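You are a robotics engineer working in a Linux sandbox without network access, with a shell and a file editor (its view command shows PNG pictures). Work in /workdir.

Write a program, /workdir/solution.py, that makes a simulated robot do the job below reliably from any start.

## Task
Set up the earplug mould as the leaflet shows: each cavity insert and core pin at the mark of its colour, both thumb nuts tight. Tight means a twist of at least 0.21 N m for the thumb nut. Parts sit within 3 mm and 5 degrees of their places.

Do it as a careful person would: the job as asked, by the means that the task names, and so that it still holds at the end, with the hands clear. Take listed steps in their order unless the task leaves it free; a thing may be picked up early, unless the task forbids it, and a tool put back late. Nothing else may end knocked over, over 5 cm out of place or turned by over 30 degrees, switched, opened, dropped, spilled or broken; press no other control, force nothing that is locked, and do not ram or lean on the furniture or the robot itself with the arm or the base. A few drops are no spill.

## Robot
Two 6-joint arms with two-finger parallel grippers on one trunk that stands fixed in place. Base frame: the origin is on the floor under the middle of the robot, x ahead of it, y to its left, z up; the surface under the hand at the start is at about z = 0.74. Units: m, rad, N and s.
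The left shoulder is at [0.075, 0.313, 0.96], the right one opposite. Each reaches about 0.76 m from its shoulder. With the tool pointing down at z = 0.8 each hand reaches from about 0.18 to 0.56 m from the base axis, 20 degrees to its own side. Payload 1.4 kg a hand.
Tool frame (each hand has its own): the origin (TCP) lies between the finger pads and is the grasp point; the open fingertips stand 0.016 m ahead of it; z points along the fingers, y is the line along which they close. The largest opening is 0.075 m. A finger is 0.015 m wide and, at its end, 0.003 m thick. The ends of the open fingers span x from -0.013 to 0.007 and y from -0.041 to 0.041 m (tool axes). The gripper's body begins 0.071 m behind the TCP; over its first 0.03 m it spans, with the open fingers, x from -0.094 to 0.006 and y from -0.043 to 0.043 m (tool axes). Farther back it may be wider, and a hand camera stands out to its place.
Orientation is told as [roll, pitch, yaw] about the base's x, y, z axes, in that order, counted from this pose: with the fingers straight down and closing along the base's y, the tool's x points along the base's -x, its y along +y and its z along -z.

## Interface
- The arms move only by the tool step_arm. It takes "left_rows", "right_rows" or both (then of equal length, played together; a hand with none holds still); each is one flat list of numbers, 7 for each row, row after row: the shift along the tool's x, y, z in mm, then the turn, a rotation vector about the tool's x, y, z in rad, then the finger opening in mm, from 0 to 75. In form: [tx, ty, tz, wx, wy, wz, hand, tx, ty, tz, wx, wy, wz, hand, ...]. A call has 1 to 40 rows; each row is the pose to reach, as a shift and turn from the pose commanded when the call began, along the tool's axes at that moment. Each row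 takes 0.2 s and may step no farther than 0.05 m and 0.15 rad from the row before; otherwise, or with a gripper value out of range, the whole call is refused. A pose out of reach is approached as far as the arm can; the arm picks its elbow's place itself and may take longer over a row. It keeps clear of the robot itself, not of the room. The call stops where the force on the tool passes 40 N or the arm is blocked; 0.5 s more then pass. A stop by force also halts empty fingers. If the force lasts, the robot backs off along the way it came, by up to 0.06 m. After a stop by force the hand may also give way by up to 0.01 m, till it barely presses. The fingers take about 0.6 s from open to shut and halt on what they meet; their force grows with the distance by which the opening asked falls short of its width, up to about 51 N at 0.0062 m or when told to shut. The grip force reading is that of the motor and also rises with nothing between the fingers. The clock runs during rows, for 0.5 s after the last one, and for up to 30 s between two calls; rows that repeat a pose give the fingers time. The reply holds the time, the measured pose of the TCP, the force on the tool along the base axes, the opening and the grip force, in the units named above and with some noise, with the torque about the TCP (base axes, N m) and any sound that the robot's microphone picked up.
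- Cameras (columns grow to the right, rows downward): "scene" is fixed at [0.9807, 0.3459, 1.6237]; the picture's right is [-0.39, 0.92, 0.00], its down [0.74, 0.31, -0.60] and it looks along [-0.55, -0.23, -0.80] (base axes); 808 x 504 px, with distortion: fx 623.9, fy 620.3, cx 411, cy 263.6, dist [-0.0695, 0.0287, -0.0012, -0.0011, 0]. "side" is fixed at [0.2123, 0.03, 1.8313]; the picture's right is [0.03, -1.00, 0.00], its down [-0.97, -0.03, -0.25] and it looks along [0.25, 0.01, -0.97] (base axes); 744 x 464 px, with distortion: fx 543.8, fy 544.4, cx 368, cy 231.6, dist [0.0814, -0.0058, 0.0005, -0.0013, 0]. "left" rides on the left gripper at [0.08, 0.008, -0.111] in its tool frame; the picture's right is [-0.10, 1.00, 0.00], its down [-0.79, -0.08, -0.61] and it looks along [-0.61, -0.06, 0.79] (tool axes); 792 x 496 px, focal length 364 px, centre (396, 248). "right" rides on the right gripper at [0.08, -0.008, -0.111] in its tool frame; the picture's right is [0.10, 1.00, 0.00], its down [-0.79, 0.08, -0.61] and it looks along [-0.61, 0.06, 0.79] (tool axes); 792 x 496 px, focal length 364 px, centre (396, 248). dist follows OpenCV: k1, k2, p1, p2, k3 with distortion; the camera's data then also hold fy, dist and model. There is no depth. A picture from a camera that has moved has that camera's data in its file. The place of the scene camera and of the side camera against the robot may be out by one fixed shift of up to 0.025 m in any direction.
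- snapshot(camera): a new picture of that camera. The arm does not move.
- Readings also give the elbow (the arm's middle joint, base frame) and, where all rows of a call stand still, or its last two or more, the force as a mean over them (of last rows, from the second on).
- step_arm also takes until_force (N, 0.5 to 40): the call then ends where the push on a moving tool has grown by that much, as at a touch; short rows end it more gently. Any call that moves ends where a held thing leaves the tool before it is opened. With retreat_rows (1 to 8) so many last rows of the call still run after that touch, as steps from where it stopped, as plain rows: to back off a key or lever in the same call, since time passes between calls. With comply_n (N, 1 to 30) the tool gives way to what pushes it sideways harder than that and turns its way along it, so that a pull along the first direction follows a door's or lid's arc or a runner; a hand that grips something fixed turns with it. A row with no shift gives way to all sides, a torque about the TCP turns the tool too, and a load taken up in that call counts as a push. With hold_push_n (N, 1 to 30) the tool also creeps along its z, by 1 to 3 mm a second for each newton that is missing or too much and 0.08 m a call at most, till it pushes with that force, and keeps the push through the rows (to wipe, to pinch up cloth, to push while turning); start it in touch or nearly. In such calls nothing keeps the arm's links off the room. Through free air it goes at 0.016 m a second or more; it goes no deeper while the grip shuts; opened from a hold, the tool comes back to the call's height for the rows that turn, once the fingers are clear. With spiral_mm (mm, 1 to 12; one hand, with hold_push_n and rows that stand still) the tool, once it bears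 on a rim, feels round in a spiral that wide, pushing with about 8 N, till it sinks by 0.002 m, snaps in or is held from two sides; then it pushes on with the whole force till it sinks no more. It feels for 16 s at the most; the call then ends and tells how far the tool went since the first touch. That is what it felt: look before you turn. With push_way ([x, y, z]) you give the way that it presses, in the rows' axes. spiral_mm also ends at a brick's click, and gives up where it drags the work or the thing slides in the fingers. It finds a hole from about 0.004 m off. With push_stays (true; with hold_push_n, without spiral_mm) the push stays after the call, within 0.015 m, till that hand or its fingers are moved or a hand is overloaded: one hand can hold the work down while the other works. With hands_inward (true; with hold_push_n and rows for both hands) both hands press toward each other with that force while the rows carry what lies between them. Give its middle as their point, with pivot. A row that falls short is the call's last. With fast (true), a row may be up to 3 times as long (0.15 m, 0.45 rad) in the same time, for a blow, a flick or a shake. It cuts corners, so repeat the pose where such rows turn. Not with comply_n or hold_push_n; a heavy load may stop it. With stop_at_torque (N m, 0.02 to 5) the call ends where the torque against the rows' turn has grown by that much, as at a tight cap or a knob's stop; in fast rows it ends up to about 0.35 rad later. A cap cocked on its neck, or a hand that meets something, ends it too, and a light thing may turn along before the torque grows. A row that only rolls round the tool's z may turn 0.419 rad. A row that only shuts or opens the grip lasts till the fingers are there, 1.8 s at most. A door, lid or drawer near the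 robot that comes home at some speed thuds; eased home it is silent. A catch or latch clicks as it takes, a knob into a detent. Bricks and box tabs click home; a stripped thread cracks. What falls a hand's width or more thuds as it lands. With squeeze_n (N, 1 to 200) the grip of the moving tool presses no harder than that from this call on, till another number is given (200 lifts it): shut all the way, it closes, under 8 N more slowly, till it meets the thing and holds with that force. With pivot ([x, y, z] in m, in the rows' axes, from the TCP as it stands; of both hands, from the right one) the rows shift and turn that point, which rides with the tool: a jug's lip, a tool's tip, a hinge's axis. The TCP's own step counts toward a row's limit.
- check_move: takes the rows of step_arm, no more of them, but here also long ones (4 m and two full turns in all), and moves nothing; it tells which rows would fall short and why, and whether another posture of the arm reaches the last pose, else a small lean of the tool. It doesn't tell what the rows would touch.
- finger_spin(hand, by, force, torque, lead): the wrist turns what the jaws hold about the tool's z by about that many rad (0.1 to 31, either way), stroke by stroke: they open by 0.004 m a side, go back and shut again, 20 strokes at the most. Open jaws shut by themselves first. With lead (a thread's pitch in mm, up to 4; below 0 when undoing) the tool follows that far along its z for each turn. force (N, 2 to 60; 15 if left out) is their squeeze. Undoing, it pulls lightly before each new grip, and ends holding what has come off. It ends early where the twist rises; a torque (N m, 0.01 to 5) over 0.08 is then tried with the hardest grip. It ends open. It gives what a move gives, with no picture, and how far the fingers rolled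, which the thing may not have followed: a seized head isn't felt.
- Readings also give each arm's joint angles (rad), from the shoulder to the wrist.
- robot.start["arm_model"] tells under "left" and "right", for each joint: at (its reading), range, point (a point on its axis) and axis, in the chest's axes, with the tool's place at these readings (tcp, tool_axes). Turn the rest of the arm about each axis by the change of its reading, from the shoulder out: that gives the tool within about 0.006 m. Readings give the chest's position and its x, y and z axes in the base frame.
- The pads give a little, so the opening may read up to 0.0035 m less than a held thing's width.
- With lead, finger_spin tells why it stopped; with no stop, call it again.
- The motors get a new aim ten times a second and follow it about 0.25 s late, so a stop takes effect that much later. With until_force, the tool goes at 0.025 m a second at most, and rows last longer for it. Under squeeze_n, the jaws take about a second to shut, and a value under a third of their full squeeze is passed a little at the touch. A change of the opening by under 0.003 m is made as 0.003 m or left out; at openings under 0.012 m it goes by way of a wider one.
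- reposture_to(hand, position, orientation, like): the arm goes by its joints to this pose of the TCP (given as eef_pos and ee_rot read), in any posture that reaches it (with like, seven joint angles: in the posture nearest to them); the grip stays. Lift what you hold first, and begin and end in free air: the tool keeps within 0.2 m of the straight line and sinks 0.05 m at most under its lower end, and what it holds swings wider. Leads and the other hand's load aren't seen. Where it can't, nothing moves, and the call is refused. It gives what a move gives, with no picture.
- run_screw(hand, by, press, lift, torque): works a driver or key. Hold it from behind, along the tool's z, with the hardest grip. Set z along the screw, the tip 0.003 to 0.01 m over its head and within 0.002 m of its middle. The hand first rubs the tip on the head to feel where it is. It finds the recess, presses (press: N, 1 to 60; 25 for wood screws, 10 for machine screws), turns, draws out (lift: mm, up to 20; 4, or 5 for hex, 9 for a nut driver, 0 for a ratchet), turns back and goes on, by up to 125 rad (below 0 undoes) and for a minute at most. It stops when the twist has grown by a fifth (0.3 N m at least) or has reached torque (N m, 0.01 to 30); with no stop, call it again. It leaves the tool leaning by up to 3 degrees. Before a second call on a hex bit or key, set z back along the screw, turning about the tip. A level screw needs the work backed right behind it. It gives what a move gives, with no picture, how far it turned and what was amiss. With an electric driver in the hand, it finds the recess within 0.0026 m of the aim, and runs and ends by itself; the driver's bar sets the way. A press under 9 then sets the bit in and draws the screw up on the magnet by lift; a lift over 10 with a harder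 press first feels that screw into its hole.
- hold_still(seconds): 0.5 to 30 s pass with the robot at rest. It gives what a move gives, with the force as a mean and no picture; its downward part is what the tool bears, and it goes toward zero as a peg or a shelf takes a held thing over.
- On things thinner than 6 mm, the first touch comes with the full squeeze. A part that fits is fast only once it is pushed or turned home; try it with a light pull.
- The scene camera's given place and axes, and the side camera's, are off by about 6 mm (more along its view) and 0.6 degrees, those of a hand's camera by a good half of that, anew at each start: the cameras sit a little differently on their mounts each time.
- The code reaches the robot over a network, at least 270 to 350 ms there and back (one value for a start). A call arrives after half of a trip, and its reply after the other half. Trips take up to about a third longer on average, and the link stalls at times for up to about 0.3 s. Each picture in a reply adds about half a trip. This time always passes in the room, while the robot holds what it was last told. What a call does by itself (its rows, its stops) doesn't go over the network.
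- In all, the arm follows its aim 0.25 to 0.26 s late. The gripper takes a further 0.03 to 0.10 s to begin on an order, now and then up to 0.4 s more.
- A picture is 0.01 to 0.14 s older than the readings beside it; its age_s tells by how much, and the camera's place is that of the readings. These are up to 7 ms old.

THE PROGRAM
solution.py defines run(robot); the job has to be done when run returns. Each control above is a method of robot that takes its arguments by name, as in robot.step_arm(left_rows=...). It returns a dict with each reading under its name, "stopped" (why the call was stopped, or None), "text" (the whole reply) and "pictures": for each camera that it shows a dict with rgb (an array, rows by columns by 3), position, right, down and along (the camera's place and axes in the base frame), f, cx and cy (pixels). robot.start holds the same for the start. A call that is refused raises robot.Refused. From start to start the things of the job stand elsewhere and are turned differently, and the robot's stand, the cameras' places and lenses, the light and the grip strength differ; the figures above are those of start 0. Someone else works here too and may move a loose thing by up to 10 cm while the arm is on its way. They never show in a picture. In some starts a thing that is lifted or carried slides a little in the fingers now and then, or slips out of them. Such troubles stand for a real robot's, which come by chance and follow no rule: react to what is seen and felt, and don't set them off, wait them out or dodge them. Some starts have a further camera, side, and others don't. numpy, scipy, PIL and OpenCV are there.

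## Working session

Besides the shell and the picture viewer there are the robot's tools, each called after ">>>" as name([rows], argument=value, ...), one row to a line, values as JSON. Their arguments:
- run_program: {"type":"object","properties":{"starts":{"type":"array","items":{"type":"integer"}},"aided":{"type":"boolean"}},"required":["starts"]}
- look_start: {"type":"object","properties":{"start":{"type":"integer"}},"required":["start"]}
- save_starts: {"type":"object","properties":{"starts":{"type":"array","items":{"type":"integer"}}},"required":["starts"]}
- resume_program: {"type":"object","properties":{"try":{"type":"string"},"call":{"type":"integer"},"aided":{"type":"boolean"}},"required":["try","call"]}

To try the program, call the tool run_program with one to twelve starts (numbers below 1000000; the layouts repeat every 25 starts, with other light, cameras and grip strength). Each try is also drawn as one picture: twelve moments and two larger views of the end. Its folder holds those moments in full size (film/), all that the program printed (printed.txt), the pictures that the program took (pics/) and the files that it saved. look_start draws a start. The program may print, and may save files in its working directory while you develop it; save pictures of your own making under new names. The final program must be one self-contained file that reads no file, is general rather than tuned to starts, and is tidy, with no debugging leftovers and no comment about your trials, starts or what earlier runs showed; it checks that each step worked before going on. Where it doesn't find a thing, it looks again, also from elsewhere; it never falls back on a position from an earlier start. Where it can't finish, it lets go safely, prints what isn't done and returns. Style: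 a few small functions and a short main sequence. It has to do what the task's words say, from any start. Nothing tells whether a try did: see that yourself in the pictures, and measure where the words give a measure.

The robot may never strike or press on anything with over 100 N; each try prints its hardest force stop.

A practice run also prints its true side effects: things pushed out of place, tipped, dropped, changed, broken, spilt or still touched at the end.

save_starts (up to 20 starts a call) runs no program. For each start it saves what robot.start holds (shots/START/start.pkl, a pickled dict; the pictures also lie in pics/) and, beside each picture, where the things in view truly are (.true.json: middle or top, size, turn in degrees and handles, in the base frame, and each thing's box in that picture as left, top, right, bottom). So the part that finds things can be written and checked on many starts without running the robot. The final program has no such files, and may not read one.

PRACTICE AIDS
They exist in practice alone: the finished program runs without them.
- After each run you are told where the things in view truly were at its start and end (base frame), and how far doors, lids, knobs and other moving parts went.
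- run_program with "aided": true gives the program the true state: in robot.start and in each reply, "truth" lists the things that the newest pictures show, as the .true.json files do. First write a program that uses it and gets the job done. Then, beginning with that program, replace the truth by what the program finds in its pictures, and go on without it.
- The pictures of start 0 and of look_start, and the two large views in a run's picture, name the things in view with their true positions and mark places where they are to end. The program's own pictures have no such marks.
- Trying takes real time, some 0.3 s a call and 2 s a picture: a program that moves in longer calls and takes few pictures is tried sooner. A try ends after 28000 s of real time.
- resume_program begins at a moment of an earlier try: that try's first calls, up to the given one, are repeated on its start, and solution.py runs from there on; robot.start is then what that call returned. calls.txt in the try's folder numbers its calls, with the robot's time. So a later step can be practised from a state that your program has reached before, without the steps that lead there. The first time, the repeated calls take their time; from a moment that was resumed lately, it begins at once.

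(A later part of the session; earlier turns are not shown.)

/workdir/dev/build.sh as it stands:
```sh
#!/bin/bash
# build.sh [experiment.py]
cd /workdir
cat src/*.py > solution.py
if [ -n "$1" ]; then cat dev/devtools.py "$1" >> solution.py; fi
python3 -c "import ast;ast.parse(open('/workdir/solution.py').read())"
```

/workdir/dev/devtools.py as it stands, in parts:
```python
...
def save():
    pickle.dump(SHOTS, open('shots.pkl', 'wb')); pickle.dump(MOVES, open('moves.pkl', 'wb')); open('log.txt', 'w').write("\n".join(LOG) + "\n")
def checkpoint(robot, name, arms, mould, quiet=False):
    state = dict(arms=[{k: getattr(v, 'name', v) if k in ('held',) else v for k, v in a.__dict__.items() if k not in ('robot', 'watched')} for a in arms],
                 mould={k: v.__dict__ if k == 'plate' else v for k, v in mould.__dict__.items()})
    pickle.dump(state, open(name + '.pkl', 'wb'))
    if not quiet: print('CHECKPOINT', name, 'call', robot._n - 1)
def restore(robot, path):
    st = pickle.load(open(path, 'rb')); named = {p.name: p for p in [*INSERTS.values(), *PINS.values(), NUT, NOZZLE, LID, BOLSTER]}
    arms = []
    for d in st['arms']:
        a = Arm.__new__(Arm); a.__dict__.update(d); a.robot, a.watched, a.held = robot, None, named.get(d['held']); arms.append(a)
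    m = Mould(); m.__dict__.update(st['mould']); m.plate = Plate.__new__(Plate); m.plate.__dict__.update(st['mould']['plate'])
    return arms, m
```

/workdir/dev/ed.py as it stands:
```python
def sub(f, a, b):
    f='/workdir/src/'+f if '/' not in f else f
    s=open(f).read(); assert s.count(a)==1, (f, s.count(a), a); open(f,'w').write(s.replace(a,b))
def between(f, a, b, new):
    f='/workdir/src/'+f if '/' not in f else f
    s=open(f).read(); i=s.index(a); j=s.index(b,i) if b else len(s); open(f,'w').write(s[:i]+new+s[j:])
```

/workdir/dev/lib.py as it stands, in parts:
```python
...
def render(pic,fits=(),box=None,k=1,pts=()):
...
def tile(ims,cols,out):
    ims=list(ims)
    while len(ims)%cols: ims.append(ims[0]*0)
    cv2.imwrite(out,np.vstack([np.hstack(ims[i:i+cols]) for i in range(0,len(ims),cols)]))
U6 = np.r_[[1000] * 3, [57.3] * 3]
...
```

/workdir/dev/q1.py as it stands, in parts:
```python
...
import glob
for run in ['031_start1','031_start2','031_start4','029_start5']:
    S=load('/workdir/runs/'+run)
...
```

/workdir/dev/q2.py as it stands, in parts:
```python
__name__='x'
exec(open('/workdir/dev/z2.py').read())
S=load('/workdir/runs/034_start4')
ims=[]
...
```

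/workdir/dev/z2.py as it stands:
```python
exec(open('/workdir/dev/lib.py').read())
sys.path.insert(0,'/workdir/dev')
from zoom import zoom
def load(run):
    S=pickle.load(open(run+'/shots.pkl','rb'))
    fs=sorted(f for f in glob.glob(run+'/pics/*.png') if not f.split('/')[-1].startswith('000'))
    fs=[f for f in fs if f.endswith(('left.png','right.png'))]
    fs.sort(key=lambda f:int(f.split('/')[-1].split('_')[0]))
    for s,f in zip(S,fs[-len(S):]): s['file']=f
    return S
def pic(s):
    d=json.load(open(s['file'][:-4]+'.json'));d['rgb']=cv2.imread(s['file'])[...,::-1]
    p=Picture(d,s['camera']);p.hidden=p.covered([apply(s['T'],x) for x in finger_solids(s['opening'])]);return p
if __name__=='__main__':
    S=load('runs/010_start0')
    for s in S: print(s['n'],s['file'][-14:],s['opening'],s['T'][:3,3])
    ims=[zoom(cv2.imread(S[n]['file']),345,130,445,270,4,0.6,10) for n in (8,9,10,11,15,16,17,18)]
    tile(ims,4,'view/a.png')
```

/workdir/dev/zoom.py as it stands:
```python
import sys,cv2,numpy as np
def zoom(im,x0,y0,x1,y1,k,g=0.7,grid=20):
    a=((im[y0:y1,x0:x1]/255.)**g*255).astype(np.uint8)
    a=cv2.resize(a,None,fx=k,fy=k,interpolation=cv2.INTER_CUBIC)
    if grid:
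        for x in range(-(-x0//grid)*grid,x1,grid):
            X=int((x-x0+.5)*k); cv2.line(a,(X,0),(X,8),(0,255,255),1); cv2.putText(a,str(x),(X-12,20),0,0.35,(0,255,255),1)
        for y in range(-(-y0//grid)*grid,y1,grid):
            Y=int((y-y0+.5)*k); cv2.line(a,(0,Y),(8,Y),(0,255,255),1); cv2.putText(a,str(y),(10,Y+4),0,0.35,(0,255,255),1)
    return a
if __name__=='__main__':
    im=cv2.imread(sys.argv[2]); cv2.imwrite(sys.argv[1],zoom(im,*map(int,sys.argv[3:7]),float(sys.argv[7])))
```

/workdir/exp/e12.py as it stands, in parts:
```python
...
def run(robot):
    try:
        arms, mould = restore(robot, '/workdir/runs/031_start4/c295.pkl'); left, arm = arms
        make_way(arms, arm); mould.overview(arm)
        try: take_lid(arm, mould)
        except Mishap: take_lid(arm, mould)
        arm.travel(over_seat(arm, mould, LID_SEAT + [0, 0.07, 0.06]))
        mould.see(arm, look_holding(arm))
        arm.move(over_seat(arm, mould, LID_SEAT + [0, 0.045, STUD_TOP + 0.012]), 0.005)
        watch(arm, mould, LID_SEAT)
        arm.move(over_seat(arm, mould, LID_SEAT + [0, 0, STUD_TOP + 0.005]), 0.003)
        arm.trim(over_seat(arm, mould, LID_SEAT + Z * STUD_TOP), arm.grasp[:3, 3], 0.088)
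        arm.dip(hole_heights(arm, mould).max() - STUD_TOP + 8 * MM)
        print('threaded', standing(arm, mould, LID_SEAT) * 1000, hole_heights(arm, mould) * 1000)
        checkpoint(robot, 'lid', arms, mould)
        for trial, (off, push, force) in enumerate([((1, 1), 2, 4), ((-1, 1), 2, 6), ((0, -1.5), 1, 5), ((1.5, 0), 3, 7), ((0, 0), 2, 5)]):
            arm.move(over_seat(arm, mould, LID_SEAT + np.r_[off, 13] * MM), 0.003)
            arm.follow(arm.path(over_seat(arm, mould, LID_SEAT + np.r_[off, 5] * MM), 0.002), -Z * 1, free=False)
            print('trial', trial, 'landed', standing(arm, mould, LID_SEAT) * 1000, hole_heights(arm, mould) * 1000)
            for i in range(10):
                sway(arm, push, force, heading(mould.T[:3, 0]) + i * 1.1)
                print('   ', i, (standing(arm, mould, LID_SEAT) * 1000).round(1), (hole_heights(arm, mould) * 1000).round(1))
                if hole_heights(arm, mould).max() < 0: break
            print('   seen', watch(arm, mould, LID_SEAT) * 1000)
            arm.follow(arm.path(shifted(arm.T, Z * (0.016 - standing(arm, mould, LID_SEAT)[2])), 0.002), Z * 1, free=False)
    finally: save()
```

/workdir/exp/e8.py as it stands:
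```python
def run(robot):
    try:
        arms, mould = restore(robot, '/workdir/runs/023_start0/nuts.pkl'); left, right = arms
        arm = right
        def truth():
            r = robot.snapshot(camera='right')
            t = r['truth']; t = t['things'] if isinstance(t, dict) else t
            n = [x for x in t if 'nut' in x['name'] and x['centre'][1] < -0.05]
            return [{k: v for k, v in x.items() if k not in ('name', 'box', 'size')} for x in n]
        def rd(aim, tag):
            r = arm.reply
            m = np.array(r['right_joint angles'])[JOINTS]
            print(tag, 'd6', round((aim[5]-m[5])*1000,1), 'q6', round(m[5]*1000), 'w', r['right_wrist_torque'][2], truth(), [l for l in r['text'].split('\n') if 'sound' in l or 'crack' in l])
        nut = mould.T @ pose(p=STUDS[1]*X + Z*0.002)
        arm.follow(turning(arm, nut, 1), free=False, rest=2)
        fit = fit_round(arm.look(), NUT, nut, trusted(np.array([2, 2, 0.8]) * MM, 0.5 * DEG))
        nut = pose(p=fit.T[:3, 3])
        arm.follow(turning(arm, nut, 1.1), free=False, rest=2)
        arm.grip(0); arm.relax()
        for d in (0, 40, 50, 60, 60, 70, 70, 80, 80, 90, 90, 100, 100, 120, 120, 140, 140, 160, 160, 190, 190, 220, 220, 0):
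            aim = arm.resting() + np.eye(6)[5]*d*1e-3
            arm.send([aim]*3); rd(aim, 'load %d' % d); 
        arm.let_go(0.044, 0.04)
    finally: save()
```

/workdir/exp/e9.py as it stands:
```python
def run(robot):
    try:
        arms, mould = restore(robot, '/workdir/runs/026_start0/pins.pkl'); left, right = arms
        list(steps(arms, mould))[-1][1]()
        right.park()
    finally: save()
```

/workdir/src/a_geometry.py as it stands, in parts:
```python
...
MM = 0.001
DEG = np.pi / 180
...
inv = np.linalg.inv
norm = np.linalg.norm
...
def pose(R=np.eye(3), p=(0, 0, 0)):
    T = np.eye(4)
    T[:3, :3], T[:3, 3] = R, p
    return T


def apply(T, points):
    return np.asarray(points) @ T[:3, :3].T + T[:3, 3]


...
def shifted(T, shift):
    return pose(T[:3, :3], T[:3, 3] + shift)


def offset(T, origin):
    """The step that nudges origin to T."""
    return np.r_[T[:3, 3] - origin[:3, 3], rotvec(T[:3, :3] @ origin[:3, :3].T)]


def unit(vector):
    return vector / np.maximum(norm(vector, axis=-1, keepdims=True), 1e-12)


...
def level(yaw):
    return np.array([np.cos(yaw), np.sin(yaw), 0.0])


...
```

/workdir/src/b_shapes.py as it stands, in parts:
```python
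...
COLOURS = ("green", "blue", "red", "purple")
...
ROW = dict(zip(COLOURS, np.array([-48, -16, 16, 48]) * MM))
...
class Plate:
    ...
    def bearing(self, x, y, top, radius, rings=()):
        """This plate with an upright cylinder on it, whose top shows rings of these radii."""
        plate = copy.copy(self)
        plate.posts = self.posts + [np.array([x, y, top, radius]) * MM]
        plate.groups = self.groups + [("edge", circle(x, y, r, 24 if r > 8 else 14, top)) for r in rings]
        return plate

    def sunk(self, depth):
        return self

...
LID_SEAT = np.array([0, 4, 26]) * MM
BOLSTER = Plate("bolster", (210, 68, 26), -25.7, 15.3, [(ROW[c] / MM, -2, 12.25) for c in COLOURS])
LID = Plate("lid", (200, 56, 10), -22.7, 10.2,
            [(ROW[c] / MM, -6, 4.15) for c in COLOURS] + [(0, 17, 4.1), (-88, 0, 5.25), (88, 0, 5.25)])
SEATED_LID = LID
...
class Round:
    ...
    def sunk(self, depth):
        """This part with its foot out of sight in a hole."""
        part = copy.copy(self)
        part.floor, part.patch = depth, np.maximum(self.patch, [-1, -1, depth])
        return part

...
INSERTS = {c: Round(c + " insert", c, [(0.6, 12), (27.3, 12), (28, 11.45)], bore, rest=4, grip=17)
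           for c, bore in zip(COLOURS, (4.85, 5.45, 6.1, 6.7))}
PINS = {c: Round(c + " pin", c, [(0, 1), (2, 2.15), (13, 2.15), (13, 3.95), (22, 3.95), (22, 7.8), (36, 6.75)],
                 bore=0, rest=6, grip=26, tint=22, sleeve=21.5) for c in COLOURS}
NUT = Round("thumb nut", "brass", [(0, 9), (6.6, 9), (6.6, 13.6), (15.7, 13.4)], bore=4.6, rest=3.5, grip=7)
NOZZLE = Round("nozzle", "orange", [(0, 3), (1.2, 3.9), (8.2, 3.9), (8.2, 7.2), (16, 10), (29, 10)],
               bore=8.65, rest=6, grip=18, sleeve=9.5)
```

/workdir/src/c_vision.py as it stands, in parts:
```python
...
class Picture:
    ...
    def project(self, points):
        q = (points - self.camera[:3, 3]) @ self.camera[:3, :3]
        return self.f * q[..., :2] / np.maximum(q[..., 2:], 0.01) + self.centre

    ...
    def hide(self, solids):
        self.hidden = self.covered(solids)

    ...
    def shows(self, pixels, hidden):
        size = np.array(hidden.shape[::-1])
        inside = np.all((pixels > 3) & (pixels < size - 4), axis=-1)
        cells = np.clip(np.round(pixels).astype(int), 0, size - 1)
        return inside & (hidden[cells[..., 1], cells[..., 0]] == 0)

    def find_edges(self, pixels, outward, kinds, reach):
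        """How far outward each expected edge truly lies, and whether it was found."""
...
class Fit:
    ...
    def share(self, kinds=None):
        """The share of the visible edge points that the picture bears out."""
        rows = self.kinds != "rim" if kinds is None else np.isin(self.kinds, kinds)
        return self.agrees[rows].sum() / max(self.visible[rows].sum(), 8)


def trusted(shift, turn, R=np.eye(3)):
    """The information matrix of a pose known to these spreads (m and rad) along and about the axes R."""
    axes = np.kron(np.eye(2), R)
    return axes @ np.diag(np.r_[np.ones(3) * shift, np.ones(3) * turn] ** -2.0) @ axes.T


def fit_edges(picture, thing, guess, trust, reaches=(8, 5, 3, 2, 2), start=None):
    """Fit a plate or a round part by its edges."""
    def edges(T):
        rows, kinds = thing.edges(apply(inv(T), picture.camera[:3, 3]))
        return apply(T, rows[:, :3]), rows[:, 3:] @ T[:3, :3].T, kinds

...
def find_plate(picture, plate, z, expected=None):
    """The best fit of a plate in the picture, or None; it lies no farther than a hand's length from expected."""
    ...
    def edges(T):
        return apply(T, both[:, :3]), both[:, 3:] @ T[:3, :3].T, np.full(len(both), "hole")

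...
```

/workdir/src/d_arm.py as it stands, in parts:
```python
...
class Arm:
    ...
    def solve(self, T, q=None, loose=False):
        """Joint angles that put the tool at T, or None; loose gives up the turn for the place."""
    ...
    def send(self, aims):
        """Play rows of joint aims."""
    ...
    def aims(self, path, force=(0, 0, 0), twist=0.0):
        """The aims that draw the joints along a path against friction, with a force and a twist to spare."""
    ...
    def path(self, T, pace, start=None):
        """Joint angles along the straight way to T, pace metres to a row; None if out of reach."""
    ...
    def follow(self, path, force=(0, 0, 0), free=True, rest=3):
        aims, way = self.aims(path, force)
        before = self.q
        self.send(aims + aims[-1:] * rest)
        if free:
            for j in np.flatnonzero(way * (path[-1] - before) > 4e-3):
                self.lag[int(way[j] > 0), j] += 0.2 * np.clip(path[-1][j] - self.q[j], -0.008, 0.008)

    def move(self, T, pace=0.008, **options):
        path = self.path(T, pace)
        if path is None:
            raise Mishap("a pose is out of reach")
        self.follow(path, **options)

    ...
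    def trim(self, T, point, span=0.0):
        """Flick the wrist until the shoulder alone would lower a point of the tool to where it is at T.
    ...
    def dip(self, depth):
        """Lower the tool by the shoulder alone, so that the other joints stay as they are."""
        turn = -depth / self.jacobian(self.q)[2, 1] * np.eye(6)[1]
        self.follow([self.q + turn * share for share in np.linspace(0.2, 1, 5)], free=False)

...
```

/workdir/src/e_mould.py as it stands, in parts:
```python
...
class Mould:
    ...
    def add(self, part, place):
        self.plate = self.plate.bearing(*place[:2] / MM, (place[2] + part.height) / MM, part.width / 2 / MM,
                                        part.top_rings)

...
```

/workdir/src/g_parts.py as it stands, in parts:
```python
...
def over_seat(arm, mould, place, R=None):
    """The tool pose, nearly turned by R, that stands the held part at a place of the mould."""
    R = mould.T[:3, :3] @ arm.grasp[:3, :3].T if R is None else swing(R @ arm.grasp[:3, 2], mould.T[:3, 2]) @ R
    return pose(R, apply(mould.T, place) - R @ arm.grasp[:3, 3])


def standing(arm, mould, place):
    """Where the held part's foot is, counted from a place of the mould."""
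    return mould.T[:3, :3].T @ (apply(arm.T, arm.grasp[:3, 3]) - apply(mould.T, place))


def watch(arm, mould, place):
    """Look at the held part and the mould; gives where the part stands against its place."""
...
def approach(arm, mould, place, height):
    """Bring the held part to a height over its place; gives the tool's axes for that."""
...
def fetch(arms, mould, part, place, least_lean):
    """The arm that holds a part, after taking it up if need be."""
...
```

View /workdir/view/a.png

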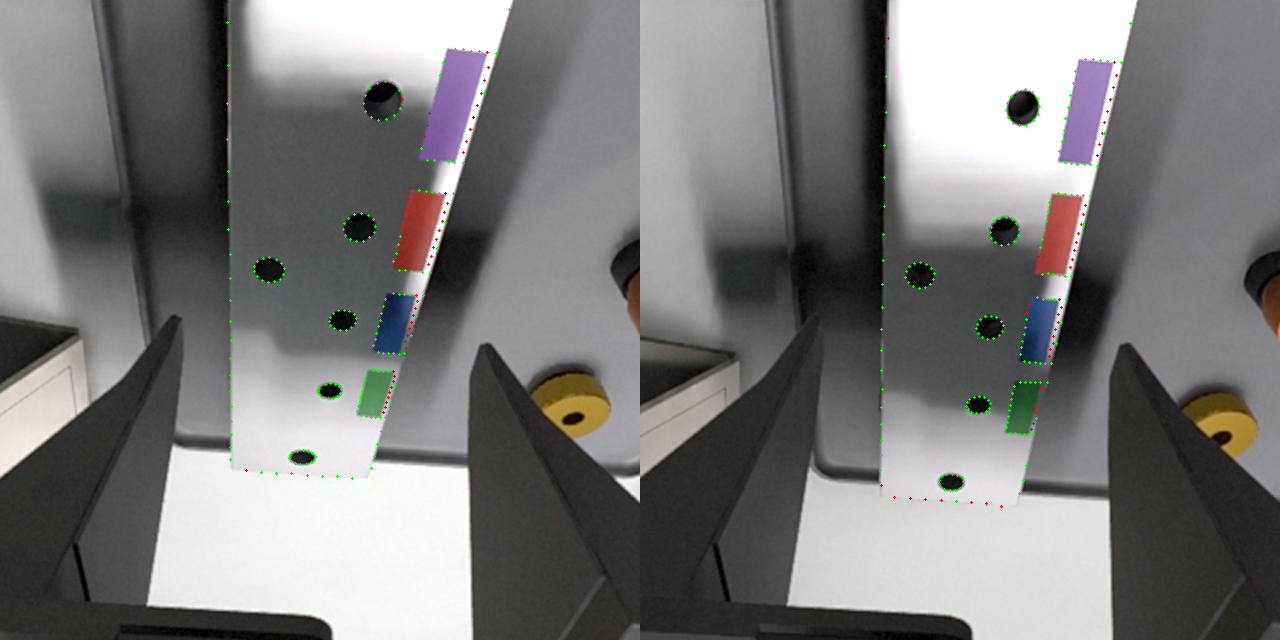

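```bash
cd /workdir && cat > dev/q3.py <<'EOF'
__name__='x'
exec(open('/workdir/dev/z2.py').read())
from collections import defaultdict
res=defaultdict(list)
def label(pt,d,kind,plate):
    if kind in COLOURS or kind=='rim':
        side={(1,0):'y-',(0,1):'x+',(-1,0):'y+',(0,-1):'x-'}[tuple(np.round(d[:2]).astype(int))]
        return ('mark' if kind!='rim' else 'rim')+side
    return kind+'%d'%round(pt[2]*1000)+('s' if abs(pt[0])>0.07 else '')
def measure(p,plate,T,tag):
    for _ in range(2): T=fit_edges(p,plate,T,trusted(.005,2*DEG),(3,2,2)).T
    f=fit_edges(p,plate,T,trusted(.005,2*DEG),(2,2))
    if f.share()<0.6 or f.agrees.sum()<80: return
    T=f.T; rows,kinds=plate.edges(apply(inv(T),p.camera[:3,3]))
    P=apply(T,rows[:,:3]);D=rows[:,3:]@T[:3,:3].T
    px=p.project(P);out=unit(p.project(P+1e-4*D)-px)[:,::-1]*[-1,1]
    sh,ok=p.find_edges(px,out,kinds,6);ok&=p.shows(px,p.hidden)
    N=np.cross(D,T[:3,2]);sc=np.sum((p.project(P+1e-4*N)-px)*out,axis=1)/0.1
    for r,k,s,o,c in zip(rows,kinds,sh,ok,sc):
        if o and c>1.2:
            res[tag,label(r[:3],r[3:],k,plate)].append(s/c)
            if k=='hole' and abs(r[4])>.9: res[tag,label(r[:3],r[3:],k,plate)+('x+' if r[4]>0 else 'x-')].append(s/c)
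            if k=='hole' and abs(r[3])>.9: res[tag,label(r[:3],r[3:],k,plate)+('y-' if r[3]>0 else 'y+')].append(s/c)
for run in ['031_start1','031_start2','031_start4','034_start4','026_start0','025_start0','023_start0']:
    try: S=load('/workdir/runs/'+run)
    except Exception: continue
    for n,s in enumerate(S[:-1]):
        p=None
        T=S[n+1]['mould'][0]; name=s['mould'][1]['name']
        if s['held']=='lid':
            measure(pic(s),LID,s['T']@S[n+1]['grasp'],'lid'); continue
        if s['held'] is None and s['T'][0,3]>0.5 and s['T'][1,3]<-.15 and s['T'][2,3]<0.86 and name=='bolster':
            p=pic(s);f=find_plate(p,LID,.766)
            if f: measure(p,LID,f.T,'lid')
        if T is None or norm(T[:3,3]-s['camera'][:3,3])>0.3 or s['held'] or n>90 and '031' in run: continue
        if name=='bolster' and len(s['mould'][1]['posts'])==4: measure(pic(s),BOLSTER,T,'bol')
        if name=='lid': measure(pic(s),SEATED_LID,T,'seat')
for k in sorted(res): print(k,len(res[k]),'%.2f'%np.median(res[k]),'iqr %.2f'%np.ptp(np.percentile(res[k],[25,75])))
EOF
timeout 570 python3 dev/q3.py
```

```text
('bol', 'edge16s') 557 0.04 iqr 0.32
('bol', 'edge40s') 436 -0.04 iqr 0.66
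('bol', 'hole0') 2261 -0.01 iqr 0.14
('bol', 'hole0x+') 256 0.00 iqr 0.13
('bol', 'hole0x-') 253 -0.02 iqr 0.14
('bol', 'hole0y+') 304 0.01 iqr 0.15
('bol', 'hole0y-') 325 -0.01 iqr 0.13
('bol', 'markx+') 440 -0.02 iqr 0.15
('bol', 'markx-') 454 -0.03 iqr 0.13
('bol', 'marky+') 868 0.01 iqr 0.15
('bol', 'marky-') 791 -1.21 iqr 1.33
('bol', 'rimx+') 38 0.01 iqr 0.23
('bol', 'rimx-') 80 -0.18 iqr 0.35
('bol', 'rimy+') 444 -0.11 iqr 0.30
('bol', 'rimy-') 507 -0.17 iqr 0.46
('lid', 'hole0') 751 0.06 iqr 0.41
('lid', 'hole0s') 101 -0.00 iqr 0.29
('lid', 'hole0sx+') 5 0.07 iqr 0.18
('lid', 'hole0sx-') 8 -0.05 iqr 0.14
('lid', 'hole0sy+') 22 -0.14 iqr 0.26
('lid', 'hole0sy-') 22 0.14 iqr 0.17
('lid', 'hole0x+') 163 0.14 iqr 0.31
('lid', 'hole0x-') 161 0.05 iqr 0.22
('lid', 'hole0y+') 107 -0.16 iqr 0.20
('lid', 'hole0y-') 107 0.36 iqr 0.28
('lid', 'markx+') 204 -0.04 iqr 0.18
('lid', 'markx-') 197 -0.02 iqr 0.16
('lid', 'marky+') 350 0.21 iqr 0.15
('lid', 'marky-') 253 -1.45 iqr 0.29
('lid', 'rimy+') 180 -0.35 iqr 0.28
('lid', 'rimy-') 185 0.02 iqr 0.17
('seat', 'edge14s') 224 -0.08 iqr 0.41
('seat', 'hole0') 1056 0.15 iqr 0.36
('seat', 'hole0s') 112 -0.06 iqr 1.72
('seat', 'hole0sx+') 28 -0.10 iqr 2.11
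('seat', 'hole0sx-') 21 -0.15 iqr 1.26
('seat', 'hole0sy+') 27 -0.28 iqr 1.81
('seat', 'hole0sy-') 5 0.82 iqr 1.75
('seat', 'hole0x+') 222 0.04 iqr 0.16
('seat', 'hole0x-') 221 0.24 iqr 0.21
('seat', 'hole0y+') 156 -0.05 iqr 0.16
('seat', 'hole0y-') 155 0.46 iqr 0.21
('seat', 'markx+') 304 0.02 iqr 0.09
('seat', 'markx-') 236 -0.09 iqr 0.14
('seat', 'marky+') 499 0.08 iqr 0.15
('seat', 'marky-') 479 -1.10 iqr 0.19
('seat', 'rimx-') 116 0.22 iqr 1.22
('seat', 'rimy+') 281 -0.00 iqr 0.29
('seat', 'rimy-') 303 0.49 iqr 0.67
```

```bash
cd /workdir && python3 - <<'EOF'
exec(open('dev/ed.py').read())
sub('b_shapes.py','(210, 68, 26), -25.7, 15.3,','(210, 68, 26), -25, 14,')
sub('b_shapes.py','(200, 56, 10), -22.7, 10.2,','(200, 56, 10), -21.5, 9,')
sub('b_shapes.py','[(ROW[c] / MM, -6, 4.15) for c in COLOURS] + [(0, 17, 4.1),','[(ROW[c] / MM, -6, 4.25) for c in COLOURS] + [(0, 17, 4.25),')
EOF
timeout 570 python3 dev/q3.py | grep -v "0s[xy]"
cat > dev/q4.py <<'EOF'
__name__='x'
exec(open('/workdir/dev/z2.py').read())
from collections import defaultdict
res=defaultdict(list); dep=defaultdict(list)
for run in ['031_start1','031_start2','031_start4']:
    S=load('/workdir/runs/'+run)
    for n,s in enumerate(S[:-1]):
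        if s['mould'][1]['name']!='bolster' or S[n+1]['mould'][0] is None or s['held']=='lid' or n>91: continue
        k=len(s['mould'][1]['posts'])-4
        if run=='031_start1': k=min(k,3)
        T=S[n+1]['mould'][0]
        if k<1 or norm(T[:3,3]-s['camera'][:3,3])>0.24 or s['T'][2,3]<0.82: continue
        p=pic(s)
        if s['held']: p.hide([apply(s['T']@s['grasp'],INSERTS['red'].body)])
        P=copy.copy(BOLSTER)
        for c in COLOURS[:k]: P=P.bearing(ROW[c]/MM,-2,16,12)
        f=fit_edges(p,P,T,trusted(.004,1*DEG),(4,3,2,2))
        if f.share()<0.75 or f.agrees.sum()<90: continue
        for c in COLOURS[:k]:
            part=INSERTS[c].sunk(0.012); seat=f.T@pose(p=[ROW[c],-.002,-.012])
            g=fit_edges(p,part,seat,trusted(6*MM,0.1*DEG),(3,2,2,2))
            if g.visible.sum()<50: continue
            sight=unit(seat[:3,3]+Z*.02-p.camera[:3,3]); d=offset(g.T,seat)[:3]*1000
            dep[c].append(np.r_[d@sight,norm(d-(d@sight)*sight),g.share()])
            rows,kinds=part.edges(apply(inv(seat),p.camera[:3,3]))
            Pn=apply(seat,rows[:,:3]);D=rows[:,3:]@seat[:3,:3].T
            px=p.project(Pn);out=unit(p.project(Pn+1e-4*D)-px)[:,::-1]*[-1,1]
            sh,ok=p.find_edges(px,out,kinds,3);ok&=p.shows(px,p.hidden)
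            rad=unit(rows[:,:3]*[1,1,0])@seat[:3,:3].T
            sc=np.sum((p.project(Pn+1e-4*rad)-px)*out,axis=1)/0.1
            eye=unit(-sight*[1,1,0])
            for r,sft,o,cc,ra in zip(rows,sh,ok,sc,rad):
                if o and abs(cc)>1.0:
                    r0=norm(r[:2])*1000; side='near' if ra@eye>.6 else 'far' if ra@eye<-.6 else 'side'
                    res[('flank' if abs(r[5])>.5 else 'z%.1f'%(r[2]*1000)), 'bore '+c if r0<8 else 'r%.1f'%r0, side].append(sft/cc)
for k in sorted(res): print(k,len(res[k]),'%.2f'%np.median(res[k]),'iqr %.2f'%np.ptp(np.percentile(res[k],[25,75])))
for c in dep: print(c,len(dep[c]),np.median(dep[c],axis=0),np.std(dep[c],axis=0))
print(np.unique((INSERTS['red'].rings[:,2]*1e4).round()))
EOF
timeout 500 python3 dev/q4.py
```

```text
('bol', 'edge16s') 557 0.03 iqr 0.32
('bol', 'edge40s') 436 -0.04 iqr 0.66
('bol', 'hole0') 2267 -0.01 iqr 0.14
('bol', 'hole0x+') 258 0.00 iqr 0.14
('bol', 'hole0x-') 253 -0.02 iqr 0.14
('bol', 'hole0y+') 306 0.02 iqr 0.14
('bol', 'hole0y-') 327 -0.03 iqr 0.13
('bol', 'markx+') 441 -0.02 iqr 0.15
('bol', 'markx-') 455 -0.03 iqr 0.14
('bol', 'marky+') 867 -0.01 iqr 0.15
('bol', 'marky-') 800 0.04 iqr 1.33
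('bol', 'rimx+') 38 -0.01 iqr 0.24
('bol', 'rimx-') 80 -0.15 iqr 0.31
('bol', 'rimy+') 444 -0.10 iqr 0.29
('bol', 'rimy-') 508 -0.20 iqr 0.42
('lid', 'hole0') 1289 -0.01 iqr 0.15
('lid', 'hole0s') 171 -0.03 iqr 0.28
('lid', 'hole0x+') 283 0.00 iqr 0.18
('lid', 'hole0x-') 283 -0.02 iqr 0.16
('lid', 'hole0y+') 179 0.01 iqr 0.15
('lid', 'hole0y-') 180 -0.01 iqr 0.13
('lid', 'markx+') 382 -0.04 iqr 0.17
('lid', 'markx-') 368 -0.03 iqr 0.14
('lid', 'marky+') 639 -0.07 iqr 0.13
('lid', 'marky-') 554 -0.04 iqr 0.10
('lid', 'rimy+') 353 -0.18 iqr 0.31
('lid', 'rimy-') 353 -0.26 iqr 0.29
('seat', 'edge14s') 236 -0.06 iqr 0.40
('seat', 'hole0') 1114 0.03 iqr 0.06
('seat', 'hole0s') 119 0.18 iqr 2.05
('seat', 'hole0x+') 233 0.03 iqr 0.06
('seat', 'hole0x-') 231 0.04 iqr 0.04
('seat', 'hole0y+') 168 0.05 iqr 0.13
('seat', 'hole0y-') 161 0.01 iqr 0.08
('seat', 'markx+') 340 -0.03 iqr 0.08
('seat', 'markx-') 257 -0.02 iqr 0.09
('seat', 'marky+') 542 -0.02 iqr 0.10
('seat', 'marky-') 526 0.01 iqr 0.12
('seat', 'rimx+') 1 -0.57 iqr 0.00
('seat', 'rimx-') 117 -0.02 iqr 1.06
('seat', 'rimy+') 321 -0.12 iqr 0.12
('seat', 'rimy-') 332 -0.22 iqr 0.43
('flank', 'r12.0', 'side') 477 0.03 iqr 0.55
('z28.0', 'bore blue', 'far') 65 -0.01 iqr 0.77
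('z28.0', 'bore blue', 'near') 67 -0.09 iqr 0.75
('z28.0', 'bore blue', 'side') 104 -0.00 iqr 0.51
('z28.0', 'bore green', 'far') 58 -0.12 iqr 0.32
('z28.0', 'bore green', 'near') 70 0.20 iqr 0.36
('z28.0', 'bore green', 'side') 96 -0.01 iqr 0.42
('z28.0', 'bore purple', 'far') 8 -0.57 iqr 0.15
('z28.0', 'bore purple', 'near') 7 0.46 iqr 0.19
('z28.0', 'bore purple', 'side') 10 -0.10 iqr 0.32
('z28.0', 'bore red', 'far') 43 0.36 iqr 0.26
('z28.0', 'bore red', 'near') 43 -0.43 iqr 0.21
('z28.0', 'bore red', 'side') 58 -0.04 iqr 0.39
('z28.0', 'r11.4', 'far') 247 0.24 iqr 0.73
('z28.0', 'r11.4', 'near') 268 0.31 iqr 0.75
('z28.0', 'r11.4', 'side') 372 0.39 iqr 0.52
('z28.0', 'r11.5', 'far') 14 0.19 iqr 0.37
('z28.0', 'r11.5', 'near') 14 -0.10 iqr 0.50
('z28.0', 'r11.5', 'side') 24 0.52 iqr 0.62
green 12 [-1.405  0.31   0.89 ] [1.75  0.135 0.056]
blue 11 [-3.004  0.412  0.889] [1.023 0.136 0.056]
red 6 [-2.662  0.404  0.919] [1.302 0.079 0.056]
purple 1 [-4.212  0.516  0.973] [0. 0. 0.]
[  6. 280.]
```

```bash
cd /workdir && cat > dev/q5.py <<'EOF'
__name__='x'
exec(open('/workdir/dev/z2.py').read())
ims=[]
named = {p.name: p for p in [*INSERTS.values(), *PINS.values(), NUT, NOZZLE, LID]}
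for run,n in [('031_start1',24),('031_start1',40),('031_start2',63),('031_start4',81)]:
    S=load('/workdir/runs/'+run); s=S[n]; p=pic(s); part=named[s['held']]
    T=s['T']@s['grasp']
    f=fit_edges(p,part,T,trusted(3*MM,.5*DEG),(3,2,2)); print(offset(s['T']@inv(s['T'])@f.T,T)*U6,f.share())
    c=p.project(apply(T,[0,0,.014])).round().astype(int)
    b=(c[0]-42,c[1]-52,c[0]+42,c[1]+52)
    ims.append(render(p,[],b,4)); ims.append(render(p,[f],b,4))
tile(ims[::2]+ims[1::2],4,'/workdir/view/a.png')
EOF
python3 dev/q5.py
```

```text
[ 2.416 -0.604 -2.072 -0.002 -0.387 -0.   ] 0.9710144927536232
[ 2.156 -0.25  -1.642 -0.184 -0.116 -0.   ] 0.9295774647887324Traceback (most recent call last):
  File "/workdir/dev/q5.py", line 6, in <module>
    S=load('/workdir/runs/'+run); s=S[n]; p=pic(s); part=named[s['held']]
                                                         ~~~~~^^^^^^^^^^^
KeyError: None
```

View /workdir/view/a.png

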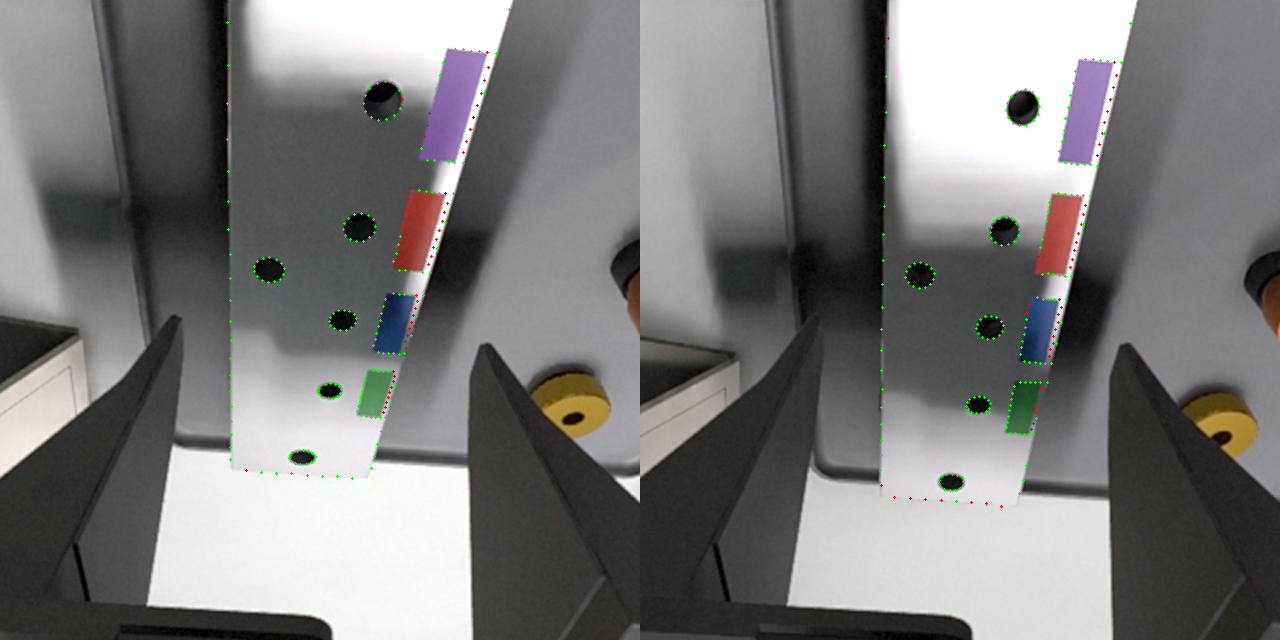

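```bash
cd /workdir && sed -i "s/s=S\[n\]; p=pic/s=[x for x in S[n:] if x['held']][0]; p=pic/" dev/q5.py && python3 dev/q5.py
```

```text
[ 2.416 -0.604 -2.072 -0.002 -0.387 -0.   ] 0.9710144927536232
[ 2.156 -0.25  -1.642 -0.184 -0.116 -0.   ] 0.9295774647887324
[ 0.307  0.235 -0.744  0.354  0.314  0.004] 0.8734177215189873
[ 0.6    0.086 -0.751  0.288 -0.169  0.006] 0.9054054054054054
```

View /workdir/view/a.png

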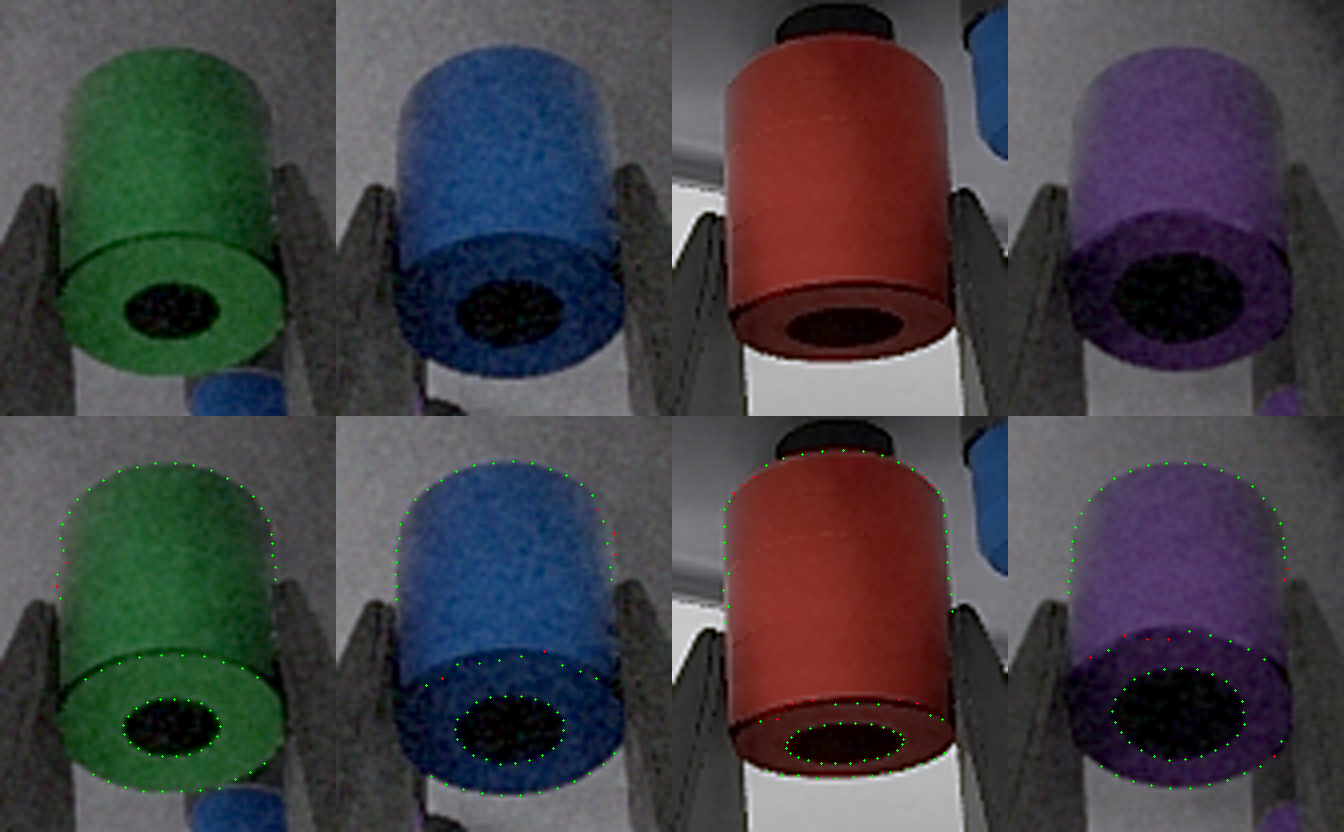

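```bash
cd /workdir && dev/build.sh exp/e12.py
```

```text
(no output)
```

>>> resume_program(try="031_start4", call=295)

```text
start 4: the program ran to its end; ended at 749 s after 84 calls; force stops 0; side effects: mould plate is still touched; picture: runs/035_start4/film.png
truly, at the start (base frame, m): mould bolster middle [0.548, 0.047, 0.773], turned -97.0 degrees; cavity insert middle [0.465, 0.261, 0.758], turned -90.0 degrees; core pin middle [0.585, 0.245, 0.764], turned -90.0 degrees; cavity insert middle [0.465, 0.357, 0.758], turned -90.0 degrees; core pin middle [0.54, 0.245, 0.764], turned -90.0 degrees; cavity insert middle [0.465, 0.213, 0.758], turned -90.0 degrees; core pin middle [0.585, 0.325, 0.764], turned -90.0 degrees; cavity insert middle [0.465, 0.309, 0.758], turned -90.0 degrees; core pin middle [0.54, 0.325, 0.764], turned -90.0 degrees; mould lid plate middle [0.57, -0.215, 0.761], turned -90.0 degrees; filling nozzle middle [0.47, -0.215, 0.76], turned -90.0 degrees; thumb nut middle [0.47, -0.155, 0.752], turned -90.0 degrees; thumb nut middle [0.489, -0.336, 0.75], turned -119.0 degrees; plate tray middle [0.52, -0.215, 0.748], turned -90.0 degrees; insert tray middle [0.52, 0.285, 0.754], turned -90.0 degrees
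truly, at the end (base frame, m): mould bolster middle [0.348, -0.066, 0.773], turned -128.0 degrees; cavity insert middle [0.376, -0.027, 0.768], turned -170.0 degrees; core pin middle [0.585, 0.245, 0.764], turned -90.0 degrees; cavity insert middle [0.356, -0.052, 0.768], turned 130.0 degrees; core pin middle [0.54, 0.245, 0.764], turned -90.0 degrees; cavity insert middle [0.336, -0.077, 0.768], turned -172.0 degrees; core pin middle [0.585, 0.325, 0.764], turned -90.0 degrees; cavity insert middle [0.316, -0.102, 0.768], turned 151.0 degrees; core pin middle [0.54, 0.325, 0.764], turned -90.0 degrees; mould lid plate middle [0.351, -0.068, 0.805], turned -128.0 degrees; filling nozzle middle [0.47, -0.215, 0.76], turned -90.0 degrees; thumb nut middle [0.47, -0.155, 0.752], turned -90.0 degrees; thumb nut middle [0.489, -0.336, 0.75], turned -119.0 degrees; plate tray middle [0.52, -0.215, 0.748], turned -90.0 degrees; insert tray middle [0.52, 0.285, 0.754], turned -90.0 degrees; leaflet middle [0.774, 0.035, 0.873], turned -97.0 degrees
threaded [ 0.88 -0.35 22.11] [20.84 23.38]
CHECKPOINT lid call 26
trial 0 landed [-0.39  0.31  5.65] [6.37 4.93]
    0 [-1.9  0.3  5.1] [6.4 3.8]
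    1 [-1.8  0.1  5. ] [6.2 3.7]
    2 [-1.7  0.1  4.8] [6.1 3.5]
    3 [-1.7  0.1  4.8] [6.1 3.5]
    4 [-1.7  0.1  4.7] [6.  3.4]
    5 [-1.8  0.1  4.6] [5.9 3.2]
    6 [-1.9 -0.1  4.2] [5.6 2.7]
    7 [-1.9 -0.2  4.1] [5.6 2.7]
    8 [-1.4 -0.3  3.4] [4.8 2. ]
    9 [-1.4 -0.3  3.4] [4.8 1.9]
   seen [-1.31 -0.34  3.31]
trial 1 landed [-1.41 -0.07  5.92] [6.4  5.43]
    0 [-1.2 -0.4  1.4] [2.3 0.5]
    1 [-0.9 -0.9  0.7] [ 1.5 -0.1]
    2 [-0.3 -1.   0.2] [ 0.9 -0.5]
    3 [-0.6 -0.9 -0.6] [ 0.3 -1.5]
    4 [-0.5 -0.6 -0.8] [-0.  -1.7]
   seen [-0.7  -0.68 -0.93]
trial 2 landed [-1.01 -1.42  2.62] [3.15 2.09]
    0 [-1.8 -1.   0.5] [ 1.4 -0.4]
    1 [-1.2 -1.1 -0. ] [ 0.7 -0.8]
    2 [-1.  -1.1 -0.1] [ 0.6 -0.8]
    3 [-0.7 -0.9 -0.4] [ 0.2 -1.1]
    4 [-0.7 -0.7 -0.8] [-0.1 -1.4]
   seen [-0.75 -0.69 -0.75]
trial 3 landed [-0.81 -0.09  5.51] [6.59 4.43]
    0 [-0.5 -0.3  0.6] [ 1.9 -0.7]
    1 [-0.7 -0.4  0.2] [ 1.7 -1.3]
    2 [-0.4 -0.4 -0.4] [ 0.9 -1.7]
    3 [-0.6 -0.4 -1.3] [ 0.  -2.6]
    4 [-0.6 -0.3 -1.3] [ 0.  -2.6]
    5 [-1.2  0.  -1.4] [ 0.1 -2.9]
    6 [-1.7 -0.  -1.8] [ 0.  -3.5]
    7 [-1.6 -0.7 -1.9] [-0.1 -3.7]
   seen [-1.8  -0.77 -1.89]
trial 4 landed [-0.51 -0.05  8.1 ] [8.5  7.71]
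    0 [-1.7  0.2  5.9] [7.1 4.6]
    1 [-1.7  0.1  4.5] [6. 3.]
    2 [-0.6 -0.2  2.3] [3.8 0.9]
    3 [-0.7 -0.1  2.2] [3.7 0.7]
    4 [-0.8 -0.1  2.2] [3.8 0.6]
    5 [-1.  -0.   1.7] [ 3.4 -0. ]
    6 [-0.8 -0.1  1.4] [ 3.  -0.2]
    7 [-0.7 -0.2  1.1] [ 2.7 -0.5]
    8 [-0.7 -0.2  0.9] [ 2.5 -0.7]
    9 [-0.8 -0.2  0.7] [ 2.4 -0.9]
   seen [-0.82 -0.18  0.73]
```

```bash
cd /workdir && cat > exp/e13.py <<'EOF'
def sway(arm, push, force, yaw, count=8):
    down = arm.solve(shifted(arm.T, -Z * 0.002), arm.q, loose=True)
    rows = [arm.aims([down], -Z * push + level(yaw) * force * np.sin(a))[0][0] for a in np.linspace(0, 2 * np.pi, count + 1)[1:]]
    arm.send(rows)
def lean_to(arm, push, force):
    down = arm.solve(shifted(arm.T, -Z * 0.002), arm.q, loose=True)
    arm.send([arm.aims([down], -Z * push + force * k)[0][0] for k in (0.4, 0.7, 0.85, 1, 1)])
def run(robot):
    try:
        arms, mould = restore(robot, '/workdir/runs/031_start1/c216.pkl'); arm, right = arms
        mould.plate = BOLSTER
        for c in COLOURS[:3]: mould.add(INSERTS[c], np.array([ROW[c], -0.002, -0.012]))
        part, place = INSERTS['purple'], np.array([ROW['purple'], -0.002, -0.012])
        fetch(arms, mould, part, place, 10)
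        R = approach(arm, mould, place, 0.032)
        watch(arm, mould, place)
        mouth = place + Z * 0.012
        checkpoint(robot, 'ins', arms, mould)
        for k, off in enumerate(([0, 2.5], [1.5, 0], [0, -1.5], [-1.5, 0], [0, 1.5], [1, 1], [-1, -1], [-1, 1])):
            arm.move(over_seat(arm, mould, place + Z * 0.019, R), 0.003)
            aim = mouth + np.r_[off, 0] * MM
            arm.move(over_seat(arm, mould, aim + Z * 3 * MM, R), 0.003)
            watch(arm, mould, mouth)
            arm.trim(over_seat(arm, mould, aim, R), arm.grasp[:3, 3])
            arm.dip(max(standing(arm, mould, mouth)[2], 0) + 5 * MM)
            at = watch(arm, mould, mouth)
            if k == 0:
                sight = unit(arm.grasp[:3, 3] - arm.mount[:3, 3])
                arm.grasp = shifted(arm.grasp, sight * -at[2] / (arm.T[2, :3] @ sight))
            out = [(at * 1000).round(1)]
            effort = 1.5
            for i in range(14):
                at = standing(arm, mould, mouth)
                if at[2] < -4 * MM: break
                goal = level(2.4 * i) * 0.3 * MM * i ** 0.5
                way = unit((goal - at) * [1, 1, 0])
                lean_to(arm, 2.5, mould.T[:3, :3] @ way * effort)
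                now = standing(arm, mould, mouth)
                effort = np.clip(effort + 300 * np.clip((goal + way * 0.5 * MM - now) @ way, -2 * MM, 2 * MM), 0.5, 7)
                out.append(np.r_[now * 1000, effort].round(1))
            print(off, *out, 'seen', (watch(arm, mould, mouth) * 1000).round(1))
            arm.follow(arm.path(shifted(arm.T, Z * (0.008 - standing(arm, mould, mouth)[2])), 0.002), Z * 1, free=False)
    finally: save()
EOF
dev/build.sh exp/e13.py
```

```text
(no output)
```

>>> resume_program(try="031_start1", call=216)

```text
start 1: the program ran to its end; ended at 631 s after 137 calls; force stops 0; side effects: mould insert purple is still touched; picture: runs/036_start1/film.png
truly, at the start (base frame, m): mould bolster middle [0.47, -0.013, 0.773], turned 40.0 degrees; cavity insert middle [0.459, 0.212, 0.758], turned -86.0 degrees; core pin middle [0.58, 0.204, 0.764], turned -86.0 degrees; cavity insert middle [0.453, 0.308, 0.758], turned -86.0 degrees; core pin middle [0.535, 0.201, 0.764], turned -86.0 degrees; cavity insert middle [0.462, 0.165, 0.758], turned -86.0 degrees; core pin middle [0.575, 0.284, 0.764], turned -86.0 degrees; cavity insert middle [0.456, 0.26, 0.758], turned -86.0 degrees; core pin middle [0.53, 0.281, 0.764], turned -86.0 degrees; mould lid plate middle [0.569, -0.244, 0.761], turned -91.0 degrees; filling nozzle middle [0.469, -0.242, 0.76], turned -91.0 degrees; thumb nut middle [0.47, -0.182, 0.752], turned -91.0 degrees; thumb nut middle [0.443, -0.333, 0.752], turned 15.0 degrees; plate tray middle [0.519, -0.243, 0.748], turned -91.0 degrees; insert tray middle [0.513, 0.24, 0.754], turned -86.0 degrees
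truly, at the end (base frame, m): mould bolster middle [0.361, -0.088, 0.773], turned 43.0 degrees; cavity insert middle [0.328, -0.123, 0.768], turned -131.0 degrees; core pin middle [0.58, 0.204, 0.764], turned -86.0 degrees; cavity insert middle [0.351, -0.1, 0.768], turned 169.0 degrees; core pin middle [0.535, 0.201, 0.764], turned -86.0 degrees; cavity insert middle [0.374, -0.079, 0.768], turned 151.0 degrees; core pin middle [0.575, 0.284, 0.764], turned -86.0 degrees; cavity insert middle [0.399, -0.059, 0.79], turned -65.0 degrees; core pin middle [0.53, 0.281, 0.764], turned -86.0 degrees; mould lid plate middle [0.569, -0.244, 0.761], turned -91.0 degrees; filling nozzle middle [0.469, -0.242, 0.76], turned -91.0 degrees; thumb nut middle [0.47, -0.182, 0.752], turned -91.0 degrees; thumb nut middle [0.443, -0.333, 0.752], turned 15.0 degrees; plate tray middle [0.519, -0.243, 0.748], turned -91.0 degrees; insert tray middle [0.513, 0.24, 0.754], turned -86.0 degrees; leaflet middle [0.787, 0.025, 0.873], turned -86.0 degrees
CHECKPOINT ins call 19
[0, 2.5] [ 0.5  1.8 -1.2] [ 0.4 -0.6 -6.   1.4] seen [ 0.3 -0.7 -6.1]
[1.5, 0] [ 1.1  1.6 -0.8] [  0.6  -0.8 -12.2   1.6] seen [  0.9  -0.5 -12.2]
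[0, -1.5] [ 0.5 -0.1 -3.9] [  0.2   0.2 -12.2   1.7] seen [  0.5   0.1 -12.3]
[-1.5, 0] [-1.9  0.6 -0.8] [-1.6  0.8 -1.3  2.1] [-1.5  0.3 -1.3  2.6] [-1.3 -0.1 -1.3  3.2] [-0.8  0.5 -1.7  3.7] [-0.8 -1.  -1.6  3.6] [ 1.8  1.1 -9.5  3.2] seen [ 1.5  0.1 -9.2]
[0, 1.5] [ 0.4  1.  -0.4] [  0.4  -1.  -10.2   1.4] seen [ 0.9 -0.8 -9.9]
[1, 1] [ 0.3  1.7 -1.2] [ 0.2  1.1 -1.4  2. ] [-0.  -1.3 -8.1  1.7] seen [ 0.8 -0.9 -8.1]
[-1, -1] [-0.8 -0.4 -1.2] [-0.4 -0.2 -1.4  1.8] [-0.4  0.9 -2.4  1.8] [-0.4  0.  -2.2  2.1] [  1.8   0.8 -11.4   1.8] seen [  1.7  -0.1 -11.3]
[-1, 1] [-1.2  1.6 -1.1] [-1.2  1.4 -1.8  2.1] [-1.2  1.3 -2.4  2.7] [-1.1  0.5 -2.6  3.3] [-0.5  0.7 -2.5  3.6] [ -0.2  -2.1 -11.6   3.2] seen [  0.7  -0.5 -11.1]
```

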